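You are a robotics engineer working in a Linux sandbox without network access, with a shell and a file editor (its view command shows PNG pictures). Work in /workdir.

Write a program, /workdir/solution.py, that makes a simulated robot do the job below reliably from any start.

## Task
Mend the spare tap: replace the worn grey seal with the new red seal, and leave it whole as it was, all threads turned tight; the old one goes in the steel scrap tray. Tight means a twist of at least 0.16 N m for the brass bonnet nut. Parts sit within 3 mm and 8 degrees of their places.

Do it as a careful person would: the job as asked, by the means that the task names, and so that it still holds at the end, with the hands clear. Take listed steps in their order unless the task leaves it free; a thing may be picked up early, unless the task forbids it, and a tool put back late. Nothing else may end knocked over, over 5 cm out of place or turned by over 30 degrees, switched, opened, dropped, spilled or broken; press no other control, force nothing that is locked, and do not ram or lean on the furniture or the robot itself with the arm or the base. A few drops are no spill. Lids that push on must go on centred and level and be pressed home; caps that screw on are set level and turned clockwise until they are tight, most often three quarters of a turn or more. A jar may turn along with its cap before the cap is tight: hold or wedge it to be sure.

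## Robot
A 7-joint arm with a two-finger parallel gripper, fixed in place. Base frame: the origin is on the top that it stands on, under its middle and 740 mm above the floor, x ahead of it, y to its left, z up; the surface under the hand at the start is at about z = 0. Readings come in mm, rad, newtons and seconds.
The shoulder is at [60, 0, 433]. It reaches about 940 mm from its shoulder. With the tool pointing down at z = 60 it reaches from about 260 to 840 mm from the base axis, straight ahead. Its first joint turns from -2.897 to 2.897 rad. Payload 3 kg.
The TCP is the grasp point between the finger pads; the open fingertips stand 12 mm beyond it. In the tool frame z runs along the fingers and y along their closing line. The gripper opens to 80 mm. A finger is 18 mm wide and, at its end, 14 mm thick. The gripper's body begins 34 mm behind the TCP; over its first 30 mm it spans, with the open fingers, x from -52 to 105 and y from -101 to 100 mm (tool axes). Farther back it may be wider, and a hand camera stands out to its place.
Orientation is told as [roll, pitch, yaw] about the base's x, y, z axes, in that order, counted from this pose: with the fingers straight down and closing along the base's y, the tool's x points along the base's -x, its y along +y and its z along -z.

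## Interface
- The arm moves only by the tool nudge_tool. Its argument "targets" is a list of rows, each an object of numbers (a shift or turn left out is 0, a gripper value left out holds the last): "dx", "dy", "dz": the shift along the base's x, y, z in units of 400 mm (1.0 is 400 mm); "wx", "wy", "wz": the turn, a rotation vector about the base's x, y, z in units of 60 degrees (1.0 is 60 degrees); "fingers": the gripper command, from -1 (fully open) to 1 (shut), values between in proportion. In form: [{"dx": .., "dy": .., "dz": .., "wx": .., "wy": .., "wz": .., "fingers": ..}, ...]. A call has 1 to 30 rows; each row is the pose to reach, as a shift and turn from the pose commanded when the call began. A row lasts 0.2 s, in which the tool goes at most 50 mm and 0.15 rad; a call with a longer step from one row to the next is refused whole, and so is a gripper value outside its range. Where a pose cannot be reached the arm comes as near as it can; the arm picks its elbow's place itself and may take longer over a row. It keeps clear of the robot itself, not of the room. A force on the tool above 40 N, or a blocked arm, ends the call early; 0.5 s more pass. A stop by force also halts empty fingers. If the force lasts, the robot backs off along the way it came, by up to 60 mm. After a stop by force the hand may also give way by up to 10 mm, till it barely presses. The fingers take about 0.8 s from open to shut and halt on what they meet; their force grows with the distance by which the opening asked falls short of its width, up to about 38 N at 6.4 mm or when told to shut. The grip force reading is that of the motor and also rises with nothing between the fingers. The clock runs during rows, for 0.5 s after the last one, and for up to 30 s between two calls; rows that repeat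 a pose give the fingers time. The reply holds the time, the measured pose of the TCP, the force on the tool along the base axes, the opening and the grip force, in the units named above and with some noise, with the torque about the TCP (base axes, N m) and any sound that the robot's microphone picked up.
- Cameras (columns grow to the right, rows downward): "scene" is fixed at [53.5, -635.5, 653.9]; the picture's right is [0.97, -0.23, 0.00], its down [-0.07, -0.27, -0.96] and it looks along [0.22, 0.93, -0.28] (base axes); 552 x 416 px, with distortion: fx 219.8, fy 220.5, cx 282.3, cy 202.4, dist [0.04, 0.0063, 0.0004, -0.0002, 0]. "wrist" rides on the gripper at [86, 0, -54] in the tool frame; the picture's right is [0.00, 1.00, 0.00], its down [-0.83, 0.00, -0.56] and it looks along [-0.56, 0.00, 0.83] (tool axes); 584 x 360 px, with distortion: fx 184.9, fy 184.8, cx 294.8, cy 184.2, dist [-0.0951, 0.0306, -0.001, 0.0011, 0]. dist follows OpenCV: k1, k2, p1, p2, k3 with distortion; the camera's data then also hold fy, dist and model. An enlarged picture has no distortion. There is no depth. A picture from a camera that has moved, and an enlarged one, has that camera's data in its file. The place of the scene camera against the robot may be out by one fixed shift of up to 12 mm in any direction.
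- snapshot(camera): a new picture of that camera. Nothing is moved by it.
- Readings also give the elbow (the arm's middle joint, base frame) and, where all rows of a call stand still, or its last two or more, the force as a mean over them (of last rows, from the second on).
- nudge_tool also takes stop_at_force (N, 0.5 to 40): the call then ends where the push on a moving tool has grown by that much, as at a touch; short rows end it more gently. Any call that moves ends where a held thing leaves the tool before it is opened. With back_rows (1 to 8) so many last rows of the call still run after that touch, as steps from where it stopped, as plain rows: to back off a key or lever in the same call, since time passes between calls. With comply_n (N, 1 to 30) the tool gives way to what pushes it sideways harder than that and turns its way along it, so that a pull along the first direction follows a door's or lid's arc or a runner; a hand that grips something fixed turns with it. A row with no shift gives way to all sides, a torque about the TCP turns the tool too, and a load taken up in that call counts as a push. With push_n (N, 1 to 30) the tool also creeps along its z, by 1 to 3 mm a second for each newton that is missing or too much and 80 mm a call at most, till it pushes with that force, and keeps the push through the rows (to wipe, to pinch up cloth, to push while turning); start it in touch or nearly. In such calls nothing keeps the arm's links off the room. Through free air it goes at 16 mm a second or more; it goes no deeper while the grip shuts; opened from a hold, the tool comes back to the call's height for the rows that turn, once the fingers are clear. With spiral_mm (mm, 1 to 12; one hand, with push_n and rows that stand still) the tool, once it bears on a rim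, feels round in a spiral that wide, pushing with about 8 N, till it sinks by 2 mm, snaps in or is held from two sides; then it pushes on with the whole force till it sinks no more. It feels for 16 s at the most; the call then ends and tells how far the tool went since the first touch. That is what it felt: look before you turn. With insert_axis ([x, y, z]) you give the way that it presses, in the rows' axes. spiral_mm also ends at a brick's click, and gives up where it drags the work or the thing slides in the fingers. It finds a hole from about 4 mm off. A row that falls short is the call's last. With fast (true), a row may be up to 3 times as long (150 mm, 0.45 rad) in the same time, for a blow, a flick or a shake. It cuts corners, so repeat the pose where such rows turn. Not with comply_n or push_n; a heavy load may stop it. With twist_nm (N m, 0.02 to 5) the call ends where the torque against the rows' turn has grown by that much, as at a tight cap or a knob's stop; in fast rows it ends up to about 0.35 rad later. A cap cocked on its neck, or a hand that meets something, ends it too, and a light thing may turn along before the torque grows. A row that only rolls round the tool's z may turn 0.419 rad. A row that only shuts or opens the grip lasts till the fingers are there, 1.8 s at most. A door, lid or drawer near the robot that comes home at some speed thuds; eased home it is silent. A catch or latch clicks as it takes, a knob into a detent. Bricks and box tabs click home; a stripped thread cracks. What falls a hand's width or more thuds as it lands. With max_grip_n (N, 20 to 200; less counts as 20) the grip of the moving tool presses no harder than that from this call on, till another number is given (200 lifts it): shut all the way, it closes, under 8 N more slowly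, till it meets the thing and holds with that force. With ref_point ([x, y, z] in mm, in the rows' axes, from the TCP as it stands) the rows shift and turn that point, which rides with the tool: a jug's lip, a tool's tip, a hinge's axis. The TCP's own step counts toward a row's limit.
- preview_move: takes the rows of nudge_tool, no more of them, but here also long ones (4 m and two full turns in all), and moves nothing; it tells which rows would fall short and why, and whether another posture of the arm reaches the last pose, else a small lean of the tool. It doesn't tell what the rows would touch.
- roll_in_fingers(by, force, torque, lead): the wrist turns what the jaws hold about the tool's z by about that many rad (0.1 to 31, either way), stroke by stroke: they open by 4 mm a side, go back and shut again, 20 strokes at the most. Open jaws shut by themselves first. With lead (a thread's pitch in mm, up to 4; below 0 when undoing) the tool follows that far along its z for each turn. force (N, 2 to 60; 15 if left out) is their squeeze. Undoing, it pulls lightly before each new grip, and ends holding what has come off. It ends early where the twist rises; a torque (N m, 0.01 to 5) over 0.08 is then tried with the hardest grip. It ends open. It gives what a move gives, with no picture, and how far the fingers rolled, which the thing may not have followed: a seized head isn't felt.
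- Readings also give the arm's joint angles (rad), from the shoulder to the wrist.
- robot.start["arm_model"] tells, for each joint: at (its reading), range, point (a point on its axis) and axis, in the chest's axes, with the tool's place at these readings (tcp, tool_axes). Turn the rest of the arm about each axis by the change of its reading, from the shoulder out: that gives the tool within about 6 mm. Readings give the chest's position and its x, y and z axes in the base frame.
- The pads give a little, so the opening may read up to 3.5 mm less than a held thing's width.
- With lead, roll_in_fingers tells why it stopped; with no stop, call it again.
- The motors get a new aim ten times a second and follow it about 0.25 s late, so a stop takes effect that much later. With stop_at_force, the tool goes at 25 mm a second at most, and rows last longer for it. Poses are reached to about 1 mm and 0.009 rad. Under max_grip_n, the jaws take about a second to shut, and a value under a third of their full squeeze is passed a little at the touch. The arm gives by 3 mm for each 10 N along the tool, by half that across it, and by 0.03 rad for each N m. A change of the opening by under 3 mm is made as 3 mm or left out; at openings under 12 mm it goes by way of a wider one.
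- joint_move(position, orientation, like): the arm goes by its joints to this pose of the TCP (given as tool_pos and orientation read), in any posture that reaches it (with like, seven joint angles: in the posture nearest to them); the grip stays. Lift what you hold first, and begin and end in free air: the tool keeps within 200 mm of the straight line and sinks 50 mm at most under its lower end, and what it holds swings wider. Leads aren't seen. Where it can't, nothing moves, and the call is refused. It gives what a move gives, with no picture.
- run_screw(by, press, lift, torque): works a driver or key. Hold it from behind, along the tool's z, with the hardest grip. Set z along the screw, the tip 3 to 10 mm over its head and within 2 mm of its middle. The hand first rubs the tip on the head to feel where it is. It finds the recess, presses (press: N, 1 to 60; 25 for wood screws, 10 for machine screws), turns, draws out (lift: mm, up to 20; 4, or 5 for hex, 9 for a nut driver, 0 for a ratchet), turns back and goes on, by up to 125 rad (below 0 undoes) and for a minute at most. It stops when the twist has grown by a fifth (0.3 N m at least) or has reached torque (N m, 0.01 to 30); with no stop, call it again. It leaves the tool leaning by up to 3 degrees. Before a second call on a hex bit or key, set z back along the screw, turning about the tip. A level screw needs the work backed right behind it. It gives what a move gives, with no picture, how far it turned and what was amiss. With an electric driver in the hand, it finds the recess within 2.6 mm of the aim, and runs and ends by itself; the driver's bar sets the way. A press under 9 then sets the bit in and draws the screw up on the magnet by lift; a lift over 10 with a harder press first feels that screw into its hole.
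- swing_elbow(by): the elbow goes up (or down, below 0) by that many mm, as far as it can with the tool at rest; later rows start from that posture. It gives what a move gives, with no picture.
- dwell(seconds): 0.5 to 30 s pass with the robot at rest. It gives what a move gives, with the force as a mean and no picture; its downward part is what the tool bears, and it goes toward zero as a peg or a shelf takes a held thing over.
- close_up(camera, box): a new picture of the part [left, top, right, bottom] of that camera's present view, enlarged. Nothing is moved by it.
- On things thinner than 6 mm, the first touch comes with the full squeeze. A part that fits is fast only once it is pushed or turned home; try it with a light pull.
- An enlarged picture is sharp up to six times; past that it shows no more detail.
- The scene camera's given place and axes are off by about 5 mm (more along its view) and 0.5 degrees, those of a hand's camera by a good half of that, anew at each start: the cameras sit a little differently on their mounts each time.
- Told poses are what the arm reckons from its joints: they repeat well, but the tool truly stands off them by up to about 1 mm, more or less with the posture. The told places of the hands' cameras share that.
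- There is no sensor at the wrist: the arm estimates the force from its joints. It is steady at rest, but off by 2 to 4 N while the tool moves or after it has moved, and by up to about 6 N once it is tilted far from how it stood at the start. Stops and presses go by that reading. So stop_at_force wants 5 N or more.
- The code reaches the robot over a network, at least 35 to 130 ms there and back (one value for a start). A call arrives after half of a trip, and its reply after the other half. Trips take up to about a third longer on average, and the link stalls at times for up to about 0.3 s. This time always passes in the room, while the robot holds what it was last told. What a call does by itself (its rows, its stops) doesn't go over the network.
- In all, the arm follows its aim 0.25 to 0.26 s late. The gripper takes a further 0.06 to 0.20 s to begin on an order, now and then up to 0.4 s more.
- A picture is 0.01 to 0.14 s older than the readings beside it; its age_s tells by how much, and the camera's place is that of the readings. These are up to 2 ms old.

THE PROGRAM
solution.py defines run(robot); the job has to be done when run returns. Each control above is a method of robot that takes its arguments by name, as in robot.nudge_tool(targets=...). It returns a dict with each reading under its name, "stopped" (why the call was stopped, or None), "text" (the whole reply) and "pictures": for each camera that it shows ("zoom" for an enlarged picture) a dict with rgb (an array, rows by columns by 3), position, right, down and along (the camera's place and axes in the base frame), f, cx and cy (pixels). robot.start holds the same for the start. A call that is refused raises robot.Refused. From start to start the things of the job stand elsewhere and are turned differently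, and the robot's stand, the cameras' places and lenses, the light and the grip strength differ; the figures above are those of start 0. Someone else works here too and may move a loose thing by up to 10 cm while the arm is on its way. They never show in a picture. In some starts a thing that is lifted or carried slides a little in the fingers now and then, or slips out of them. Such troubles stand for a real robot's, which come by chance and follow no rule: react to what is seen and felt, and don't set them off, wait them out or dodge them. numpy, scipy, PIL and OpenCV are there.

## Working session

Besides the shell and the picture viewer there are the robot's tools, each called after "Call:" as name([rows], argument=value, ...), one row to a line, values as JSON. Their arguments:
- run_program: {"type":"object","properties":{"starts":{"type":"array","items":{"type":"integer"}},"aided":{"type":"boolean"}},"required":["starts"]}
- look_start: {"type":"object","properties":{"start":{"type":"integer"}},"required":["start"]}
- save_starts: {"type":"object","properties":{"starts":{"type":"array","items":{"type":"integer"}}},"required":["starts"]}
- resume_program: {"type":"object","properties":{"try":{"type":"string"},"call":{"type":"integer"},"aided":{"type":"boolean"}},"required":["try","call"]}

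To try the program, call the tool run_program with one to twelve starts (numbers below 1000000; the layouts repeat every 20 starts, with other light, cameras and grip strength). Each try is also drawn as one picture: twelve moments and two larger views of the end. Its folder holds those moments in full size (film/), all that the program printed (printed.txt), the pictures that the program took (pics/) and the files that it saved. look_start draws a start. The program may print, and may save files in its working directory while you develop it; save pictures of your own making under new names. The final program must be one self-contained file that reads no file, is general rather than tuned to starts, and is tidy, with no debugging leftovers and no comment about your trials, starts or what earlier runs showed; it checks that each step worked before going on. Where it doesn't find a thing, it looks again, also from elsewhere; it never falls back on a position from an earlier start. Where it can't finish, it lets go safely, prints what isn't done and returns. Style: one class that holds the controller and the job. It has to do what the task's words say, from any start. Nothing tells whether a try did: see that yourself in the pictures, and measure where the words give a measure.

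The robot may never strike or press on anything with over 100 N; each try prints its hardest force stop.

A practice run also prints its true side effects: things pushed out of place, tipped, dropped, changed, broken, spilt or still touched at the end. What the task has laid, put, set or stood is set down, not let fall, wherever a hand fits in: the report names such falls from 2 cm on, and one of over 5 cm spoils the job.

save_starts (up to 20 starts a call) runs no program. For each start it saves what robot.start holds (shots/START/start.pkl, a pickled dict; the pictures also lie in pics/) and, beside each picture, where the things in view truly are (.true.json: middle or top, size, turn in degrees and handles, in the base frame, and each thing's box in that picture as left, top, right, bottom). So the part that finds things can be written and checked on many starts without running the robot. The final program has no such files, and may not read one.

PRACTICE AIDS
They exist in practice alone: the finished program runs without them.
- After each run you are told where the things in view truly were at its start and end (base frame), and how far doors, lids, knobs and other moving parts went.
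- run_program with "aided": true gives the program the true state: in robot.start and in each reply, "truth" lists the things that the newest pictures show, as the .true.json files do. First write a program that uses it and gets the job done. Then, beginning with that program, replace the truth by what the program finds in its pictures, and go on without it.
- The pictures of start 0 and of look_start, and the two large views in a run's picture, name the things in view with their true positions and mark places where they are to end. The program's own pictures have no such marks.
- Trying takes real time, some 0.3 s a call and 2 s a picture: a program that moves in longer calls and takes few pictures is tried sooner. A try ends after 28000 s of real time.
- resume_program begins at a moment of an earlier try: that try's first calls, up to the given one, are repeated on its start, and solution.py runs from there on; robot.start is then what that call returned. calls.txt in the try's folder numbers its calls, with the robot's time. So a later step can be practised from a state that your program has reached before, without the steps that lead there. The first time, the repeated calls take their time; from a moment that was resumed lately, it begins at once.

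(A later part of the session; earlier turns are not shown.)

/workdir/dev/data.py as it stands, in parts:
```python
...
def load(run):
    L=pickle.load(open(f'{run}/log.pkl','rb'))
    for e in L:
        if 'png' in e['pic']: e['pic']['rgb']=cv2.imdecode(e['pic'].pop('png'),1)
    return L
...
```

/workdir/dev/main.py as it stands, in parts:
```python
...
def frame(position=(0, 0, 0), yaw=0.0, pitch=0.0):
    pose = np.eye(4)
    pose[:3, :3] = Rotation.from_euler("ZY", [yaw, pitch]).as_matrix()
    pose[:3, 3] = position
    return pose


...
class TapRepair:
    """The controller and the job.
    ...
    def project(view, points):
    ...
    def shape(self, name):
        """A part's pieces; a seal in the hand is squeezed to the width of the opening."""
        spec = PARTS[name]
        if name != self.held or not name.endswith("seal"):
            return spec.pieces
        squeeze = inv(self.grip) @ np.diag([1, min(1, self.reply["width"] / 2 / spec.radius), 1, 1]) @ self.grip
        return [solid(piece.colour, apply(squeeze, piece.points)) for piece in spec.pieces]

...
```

View /workdir/runs/092_start411/film.png

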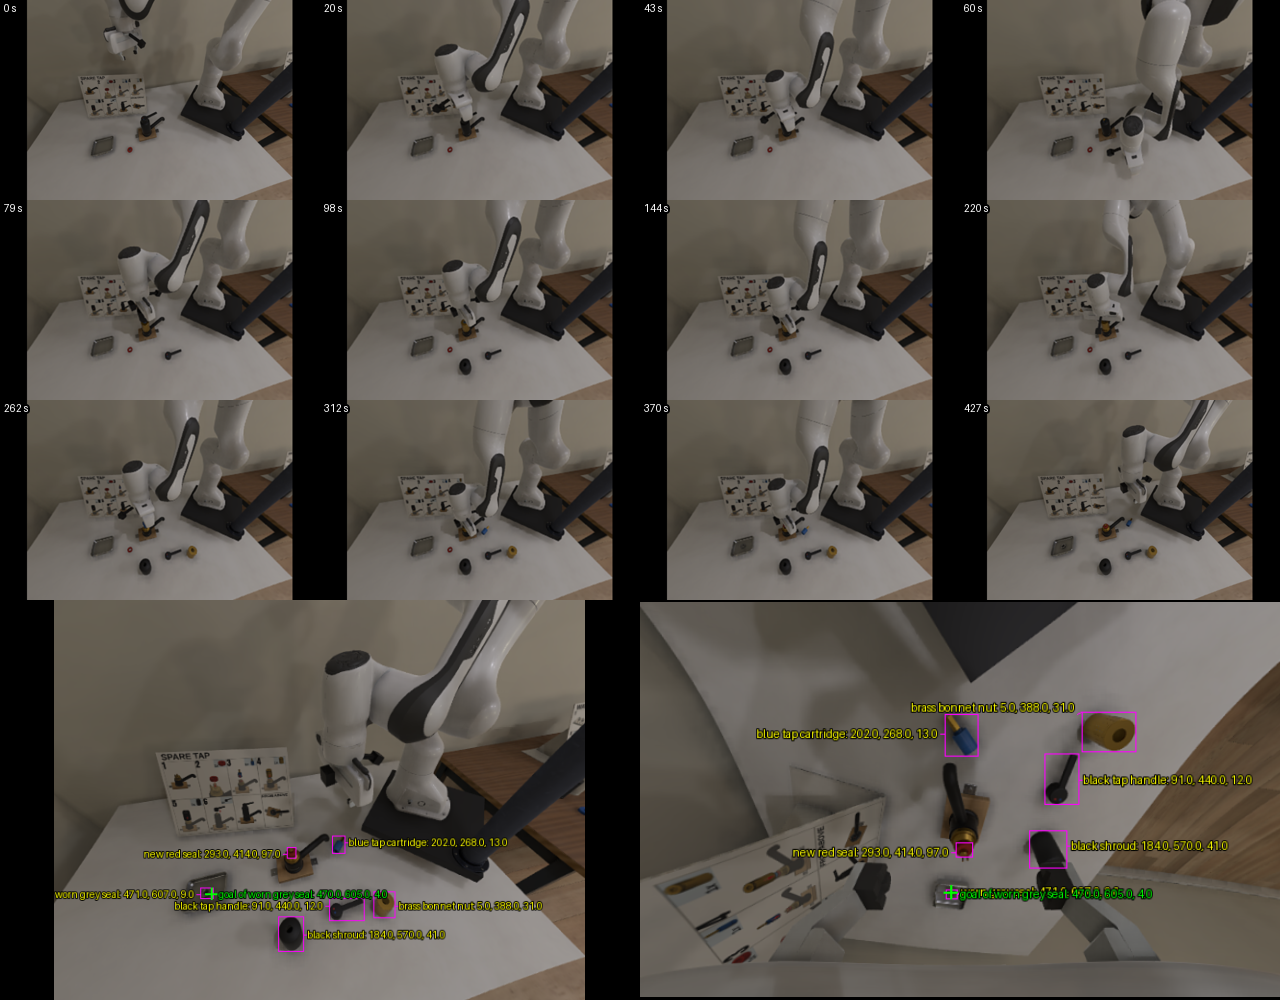

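View /workdir/runs/092_start410/film.png

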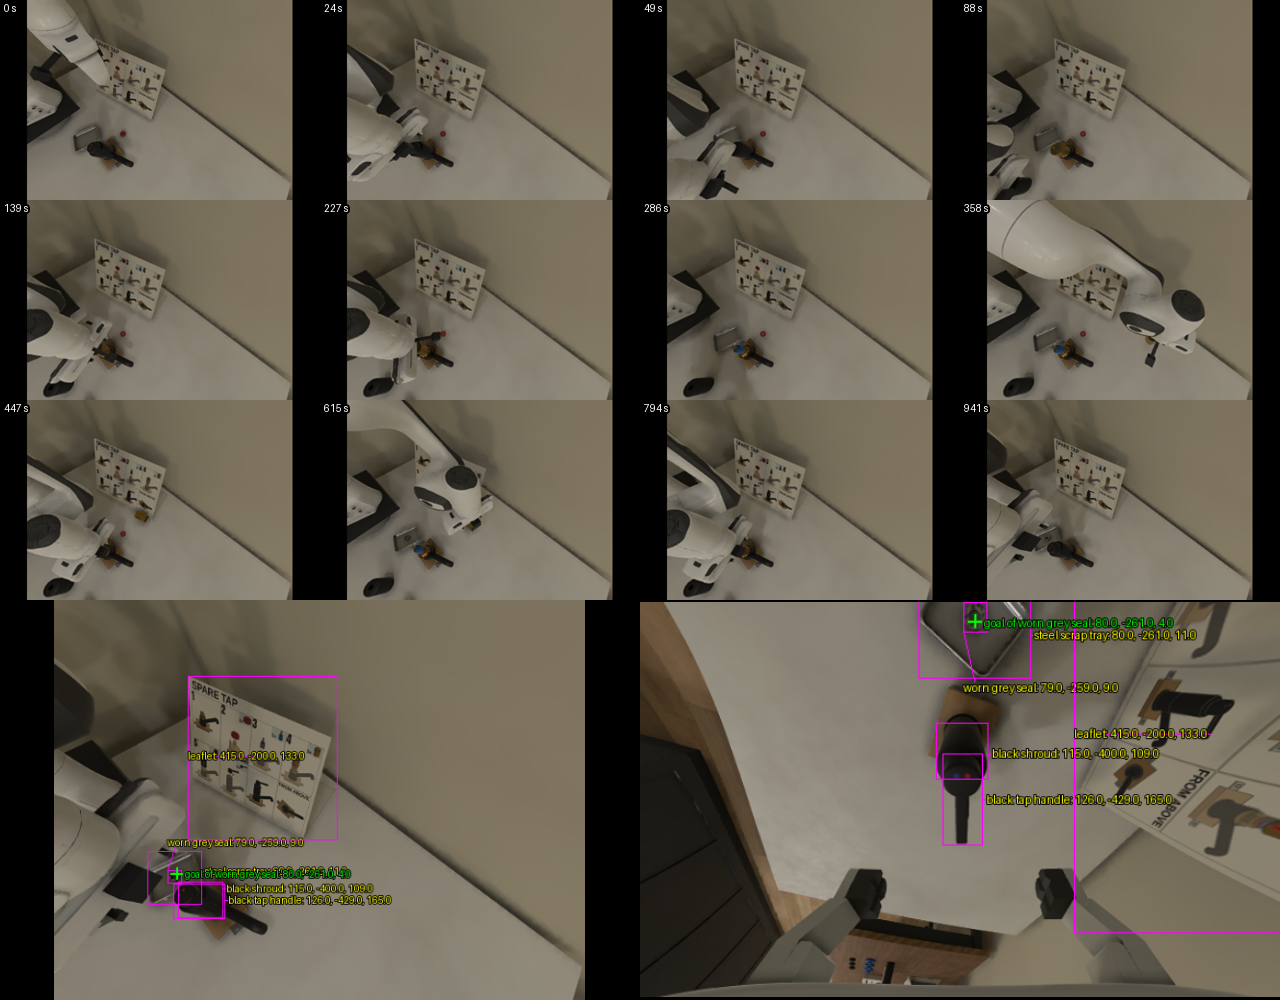

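```bash
cd /workdir; cmp solution.py dev/final_v2.py && echo v2; awk '$1>=175{d=$2-p; printf "%s:%s(%.1f) ", $1, substr($4,1,2), d} {p=$2} END{print ""}' runs/092_start411/calls.txt; ls runs/092_start411/pics | grep png | tail -12 | tr '\n' ' '; ls -d runs/*start191 runs/*start211 runs/*start171 runs/*start151 2>/dev/null
```

```text
v2
175:nu(1.4) 176:nu(1.3) 177:nu(1.4) 178:nu(1.4) 179:nu(1.4) 180:nu(1.3) 181:nu(1.4) 182:nu(1.4) 183:nu(1.8) 184:nu(1.6) 185:jo(0.8) 186:nu(0.7) 187:cl(0.1) 188:nu(1.5) 189:nu(0.8) 190:jo(3.0) 191:nu(1.0) 192:cl(0.1) 193:jo(3.6) 194:nu(1.4) 195:nu(2.8) 196:cl(0.1) 197:nu(2.4) 198:nu(4.6) 199:nu(0.8) 200:nu(1.1) 201:nu(1.6) 202:nu(0.9) 203:jo(2.2) 204:nu(1.1) 205:jo(2.3) 206:nu(0.7) 207:cl(0.1) 208:nu(3.4) 209:nu(2.7) 
158_zoom.png 167_zoom.png 171_wrist.png 180_zoom.png 183_zoom.png 191_zoom.png 194_zoom.png 200_zoom.png 217_zoom.png 223_zoom.png 227_zoom.png 239_zoom.png runs/054_start151
runs/056_start171
runs/061_start191
runs/066_start211
runs/084_start191
runs/087_start211
```

```bash
cd /workdir; cat > /tmp/a.py <<'E'
from off import *
import json
def vw(f):
    d=json.load(open(f+'.json')); cam=frame(d['position']); cam[:3,:3]=np.transpose([d['right'],d['down'],d['along']])
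    return SimpleNamespace(rgb=cv2.imread(f+'.png'),camera=cam,focal=np.array([d['f'],d.get('fy',d['f'])]),middle=np.array([d['cx'],d['cy']]),distortion=d.get('dist'))
ims=[]
for f in ['runs/092_start411/pics/000_scene','runs/092_start402/pics/000_scene','runs/092_start406/pics/000_scene','runs/092_start410/pics/000_scene','runs/092_start409/pics/000_scene','runs/092_start408/pics/000_scene']:
    v=vw('/workdir/'+f); k=3; im=cv2.resize((255*(v.rgb/255.)**0.55).astype(np.uint8),None,fx=k,fy=k,interpolation=cv2.INTER_CUBIC)
    for z,c in ((0,(0,255,0)),(100,(0,0,255))):
        C=np.array([[-200,-130,z],[150,-130,z],[150,210,z],[-200,210,z]],float)
        P=np.vstack([np.linspace(C[i],C[(i+1)%4],20) for i in range(4)])
        cv2.polylines(im,[((TapRepair.project(v,P)+.5)*k).astype(np.int32)],True,c,1)
    c=((TapRepair.project(v,np.array([[0,40,50.]]))[0])*k).astype(int); im=cv2.copyMakeBorder(im,300,300,300,300,0)
    c=np.clip(c,0,[im.shape[1]-600,im.shape[0]-600])
    ims.append(im[c[1]+90:c[1]+510,c[0]+50:c[0]+550])
cv2.imwrite('/workdir/pics/g.png',np.vstack([np.hstack(ims[:3]),np.hstack(ims[3:])]))
E
./p /tmp/a.py
```

```text
(no output)
```

View /workdir/pics/g.png

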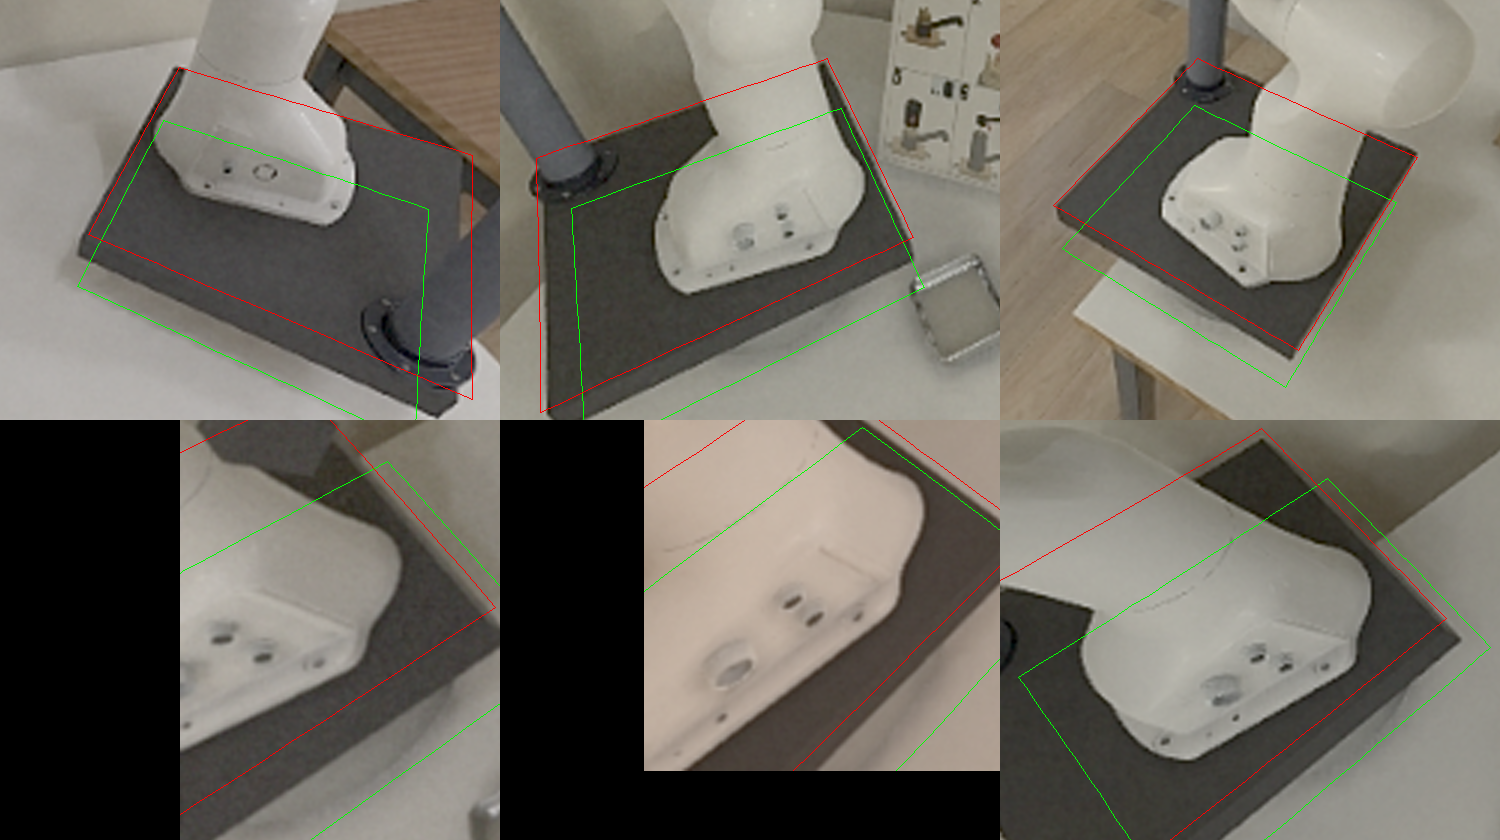

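```bash
cd /workdir && cmp solution.py dev/main.py && echo same && cat dev/mz.py && python3 dev/mz.py 092_start404 092_start408; ls; ls runs 2>/dev/null | tail -5
```

```text
same
import sys,glob,json,cv2,numpy as np
rows=[]
for run in sys.argv[1:]:
    fs=sorted(glob.glob(f'/workdir/runs/{run}/pics/*_zoom.png'))
    fs=fs[len(fs)//2-3:]
    ims=[]
    for f in fs[:24]:
        im=cv2.resize(cv2.imread(f),(195,120),interpolation=cv2.INTER_AREA); im=np.clip(im*1.5,0,255).astype(np.uint8)
        cv2.putText(im,run[-3:]+':'+f.split('/')[-1][:3],(2,12),0,0.4,(0,255,255)); ims.append(im)
    ims+=[np.zeros_like(ims[0])]*(24-len(ims))
    rows+=[np.hstack(ims[k:k+8]) for k in (0,8,16)]
cv2.imwrite('/workdir/pics/g.png',np.vstack(rows))
dev
p
pics
runs
shots
solution.py
start0
092_start408
092_start409
092_start410
092_start411
092_start412
```

View /workdir/pics/g.png

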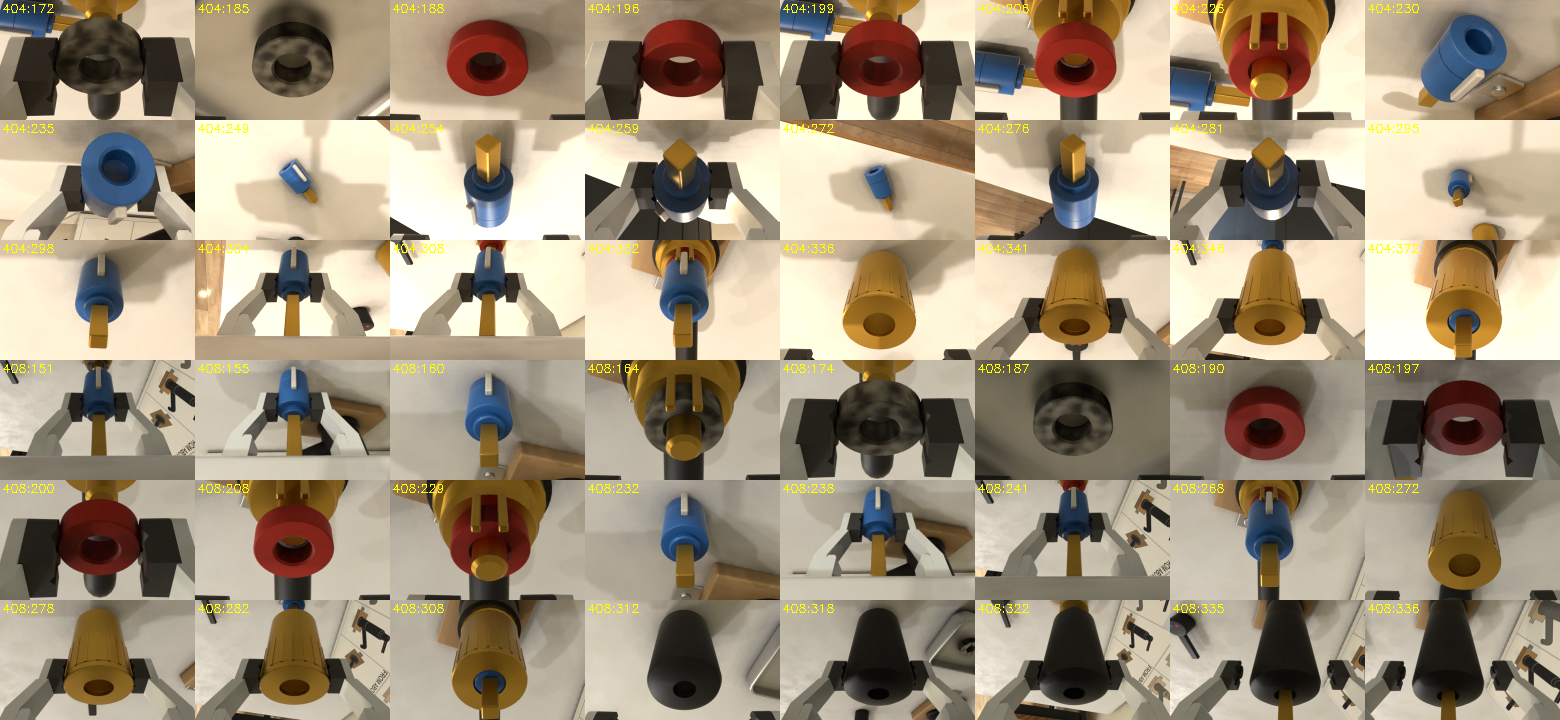

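```bash
cd /workdir && wc -l solution.py && cat runs/092_start404/printed.txt && echo ---- && cat runs/092_start408/printed.txt && ls runs/092_start404 runs/092_start404/film
```

```text
1619 solution.py
Trying again: the cartridge slipped.
Trying again: the cartridge slipped.
The tap is mended.
----
The tap is mended.
runs/092_start404:
calls.txt
film
film.png
pics
printed.txt
solution.py

runs/092_start404/film:
00_0s.png
01_24s.png
02_46s.png
03_69s.png
04_96s.png
05_173s.png
06_269s.png
07_338s.png
08_419s.png
09_523s.png
10_659s.png
11_805s.png
```

Call:
run_program(starts=[413,414,415,416,417,418,419,420])

```text
start 413: the program ran to its end; ended at 806 s after 373 calls; force stops 0; side effects: none; picture: runs/093_start413/film.png
truly, at the start (base frame, mm): new red seal middle [527.0, 228.0, 5.0], turned -74.0 degrees; black tap handle middle [521.0, 124.0, 163.0], turned 110.0 degrees; black shroud middle [550.0, 135.0, 109.0], turned 110.0 degrees; scrap top [711.0, 77.0, 4.0], turned -64.0 degrees
truly, at the end (base frame, mm): black tap handle middle [521.0, 123.0, 165.0], turned 112.0 degrees; black shroud middle [550.0, 135.0, 109.0], turned 111.0 degrees; worn grey seal middle [712.0, 78.0, 9.0], turned 113.0 degrees; scrap top [711.0, 77.0, 4.0], turned -64.0 degrees; steel scrap tray middle [711.0, 77.0, 11.0], turned -64.0 degrees; leaflet middle [598.0, -190.0, 133.0], turned -175.0 degrees
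Trying again: the handle slipped.
Trying again: the shroud clings to a finger.
The tap is mended.

start 414: the program ran to its end; ended at 672 s after 320 calls; force stops 0; side effects: none; picture: runs/093_start414/film.png
truly, at the start (base frame, mm): new red seal middle [0.0, -454.0, 5.0], turned 160.0 degrees; black tap handle middle [176.0, -530.0, 163.0], turned -160.0 degrees; black shroud middle [165.0, -500.0, 109.0], turned -160.0 degrees; scrap top [155.0, -240.0, 4.0], turned -90.0 degrees; leaflet middle [438.0, -353.0, 133.0], turned -100.0 degrees; steel scrap tray middle [155.0, -240.0, 11.0], turned -90.0 degrees
truly, at the end (base frame, mm): black tap handle middle [176.0, -530.0, 165.0], turned -160.0 degrees; black shroud middle [165.0, -500.0, 109.0], turned -160.0 degrees; leaflet middle [438.0, -353.0, 133.0], turned -100.0 degrees; steel scrap tray middle [155.0, -240.0, 11.0], turned -90.0 degrees
The tap is mended.

start 415: the program ran to its end; ended at 684 s after 327 calls; force stops 0; side effects: none; picture: runs/093_start415/film.png
truly, at the start (base frame, mm): new red seal middle [165.0, 584.0, 5.0], turned -57.0 degrees; black tap handle middle [126.0, 470.0, 163.0], turned -160.0 degrees; black shroud middle [115.0, 500.0, 109.0], turned -160.0 degrees; scrap top [105.0, 760.0, 4.0], turned -90.0 degrees
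truly, at the end (base frame, mm): black tap handle middle [128.0, 471.0, 165.0], turned -158.0 degrees; black shroud middle [115.0, 500.0, 109.0], turned -160.0 degrees; worn grey seal middle [106.0, 760.0, 9.0], turned -157.0 degrees; scrap top [105.0, 760.0, 4.0], turned -90.0 degrees; steel scrap tray middle [105.0, 760.0, 11.0], turned -90.0 degrees; leaflet middle [433.0, 688.0, 133.0], turned -97.0 degrees
The tap is mended.

start 416: the program ran to its end; ended at 784 s after 377 calls; force stops 0; side effects: none; picture: runs/093_start416/film.png
truly, at the start (base frame, mm): new red seal middle [329.0, 532.0, 5.0], turned -102.0 degrees; black tap handle middle [280.0, 385.0, 163.0], turned 155.0 degrees; black shroud middle [293.0, 414.0, 109.0], turned 155.0 degrees; scrap top [470.0, 605.0, 4.0], turned -135.0 degrees; leaflet middle [483.0, 196.0, 133.0], turned -152.0 degrees
truly, at the end (base frame, mm): black tap handle middle [280.0, 386.0, 165.0], turned 155.0 degrees; black shroud middle [293.0, 414.0, 109.0], turned 156.0 degrees; worn grey seal middle [474.0, 603.0, 9.0], turned 149.0 degrees; scrap top [470.0, 605.0, 4.0], turned -135.0 degrees; leaflet middle [483.0, 196.0, 133.0], turned -152.0 degrees; steel scrap tray middle [470.0, 605.0, 11.0], turned -135.0 degrees
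Trying again: the shroud clings to a finger.
Trying again: the new seal slipped.
The tap is mended.

start 417: the program ran to its end; ended at 684 s after 331 calls; force stops 0; side effects: none; picture: runs/093_start417/film.png
truly, at the start (base frame, mm): new red seal middle [453.0, -125.0, 5.0], turned -110.0 degrees; black tap handle middle [499.0, -250.0, 163.0], turned -115.0 degrees; black shroud middle [470.0, -237.0, 109.0], turned -115.0 degrees; scrap top [279.0, -60.0, 4.0], turned -45.0 degrees; leaflet middle [643.0, 52.0, 133.0], turned -49.0 degrees
truly, at the end (base frame, mm): black tap handle middle [498.0, -250.0, 165.0], turned -115.0 degrees; black shroud middle [470.0, -237.0, 109.0], turned -115.0 degrees; worn grey seal middle [277.0, -60.0, 9.0], turned -121.0 degrees; scrap top [279.0, -60.0, 4.0], turned -45.0 degrees; steel scrap tray middle [279.0, -60.0, 11.0], turned -45.0 degrees; leaflet middle [643.0, 52.0, 133.0], turned -49.0 degrees
Trying again: the nut is not where it was.
The tap is mended.

start 418: the program ran to its end; ended at 735 s after 381 calls; force stops 0; side effects: none; picture: runs/093_start418/film.png
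truly, at the start (base frame, mm): new red seal middle [169.0, -498.0, 5.0], turned -3.0 degrees; black tap handle middle [76.0, -529.0, 163.0], turned -160.0 degrees; black shroud middle [65.0, -500.0, 109.0], turned -160.0 degrees; scrap top [103.0, -324.0, 4.0], turned -177.0 degrees; leaflet middle [353.0, -400.0, 133.0], turned -91.0 degrees
truly, at the end (base frame, mm): black tap handle middle [76.0, -529.0, 165.0], turned -160.0 degrees; black shroud middle [65.0, -500.0, 109.0], turned -160.0 degrees; worn grey seal middle [101.0, -324.0, 9.0], turned -157.0 degrees; scrap top [103.0, -324.0, 4.0], turned -177.0 degrees; steel scrap tray middle [103.0, -324.0, 11.0], turned -177.0 degrees; leaflet middle [353.0, -400.0, 133.0], turned -91.0 degrees
Trying again: the shroud clings to a finger.
The tap is mended.

start 419: the program ran to its end; ended at 689 s after 328 calls; force stops 0; side effects: none; picture: runs/093_start419/film.png
truly, at the start (base frame, mm): new red seal middle [111.0, -392.0, 5.0], turned 111.0 degrees; black tap handle middle [176.0, -580.0, 163.0], turned -160.0 degrees; black shroud middle [165.0, -550.0, 109.0], turned -160.0 degrees; scrap top [155.0, -290.0, 4.0], turned -90.0 degrees; leaflet middle [476.0, -495.0, 133.0], turned -87.0 degrees
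truly, at the end (base frame, mm): black tap handle middle [175.0, -580.0, 165.0], turned -159.0 degrees; black shroud middle [165.0, -550.0, 109.0], turned -160.0 degrees; leaflet middle [476.0, -495.0, 133.0], turned -87.0 degrees; steel scrap tray middle [155.0, -290.0, 11.0], turned -90.0 degrees
The tap is mended.

start 420: the program ran to its end; ended at 681 s after 322 calls; force stops 0; side effects: none; picture: runs/093_start420/film.png
truly, at the start (base frame, mm): new red seal middle [391.0, 67.0, 5.0], turned 91.0 degrees; black tap handle middle [579.0, 76.0, 163.0], turned -70.0 degrees; black shroud middle [550.0, 65.0, 109.0], turned -70.0 degrees; scrap top [517.0, -45.0, 4.0], turned 71.0 degrees; leaflet middle [442.0, 249.0, 133.0], turned 0.0 degrees
truly, at the end (base frame, mm): black tap handle middle [580.0, 76.0, 165.0], turned -71.0 degrees; black shroud middle [550.0, 65.0, 109.0], turned -70.0 degrees; worn grey seal middle [517.0, -46.0, 9.0], turned -16.0 degrees; scrap top [517.0, -45.0, 4.0], turned 71.0 degrees; leaflet middle [442.0, 249.0, 133.0], turned 0.0 degrees; steel scrap tray middle [517.0, -45.0, 11.0], turned 71.0 degrees
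The tap is mended.
```

```bash
cd /workdir && python3 dev/mz.py 093_start414 093_start419
```

```text
(no output)
```

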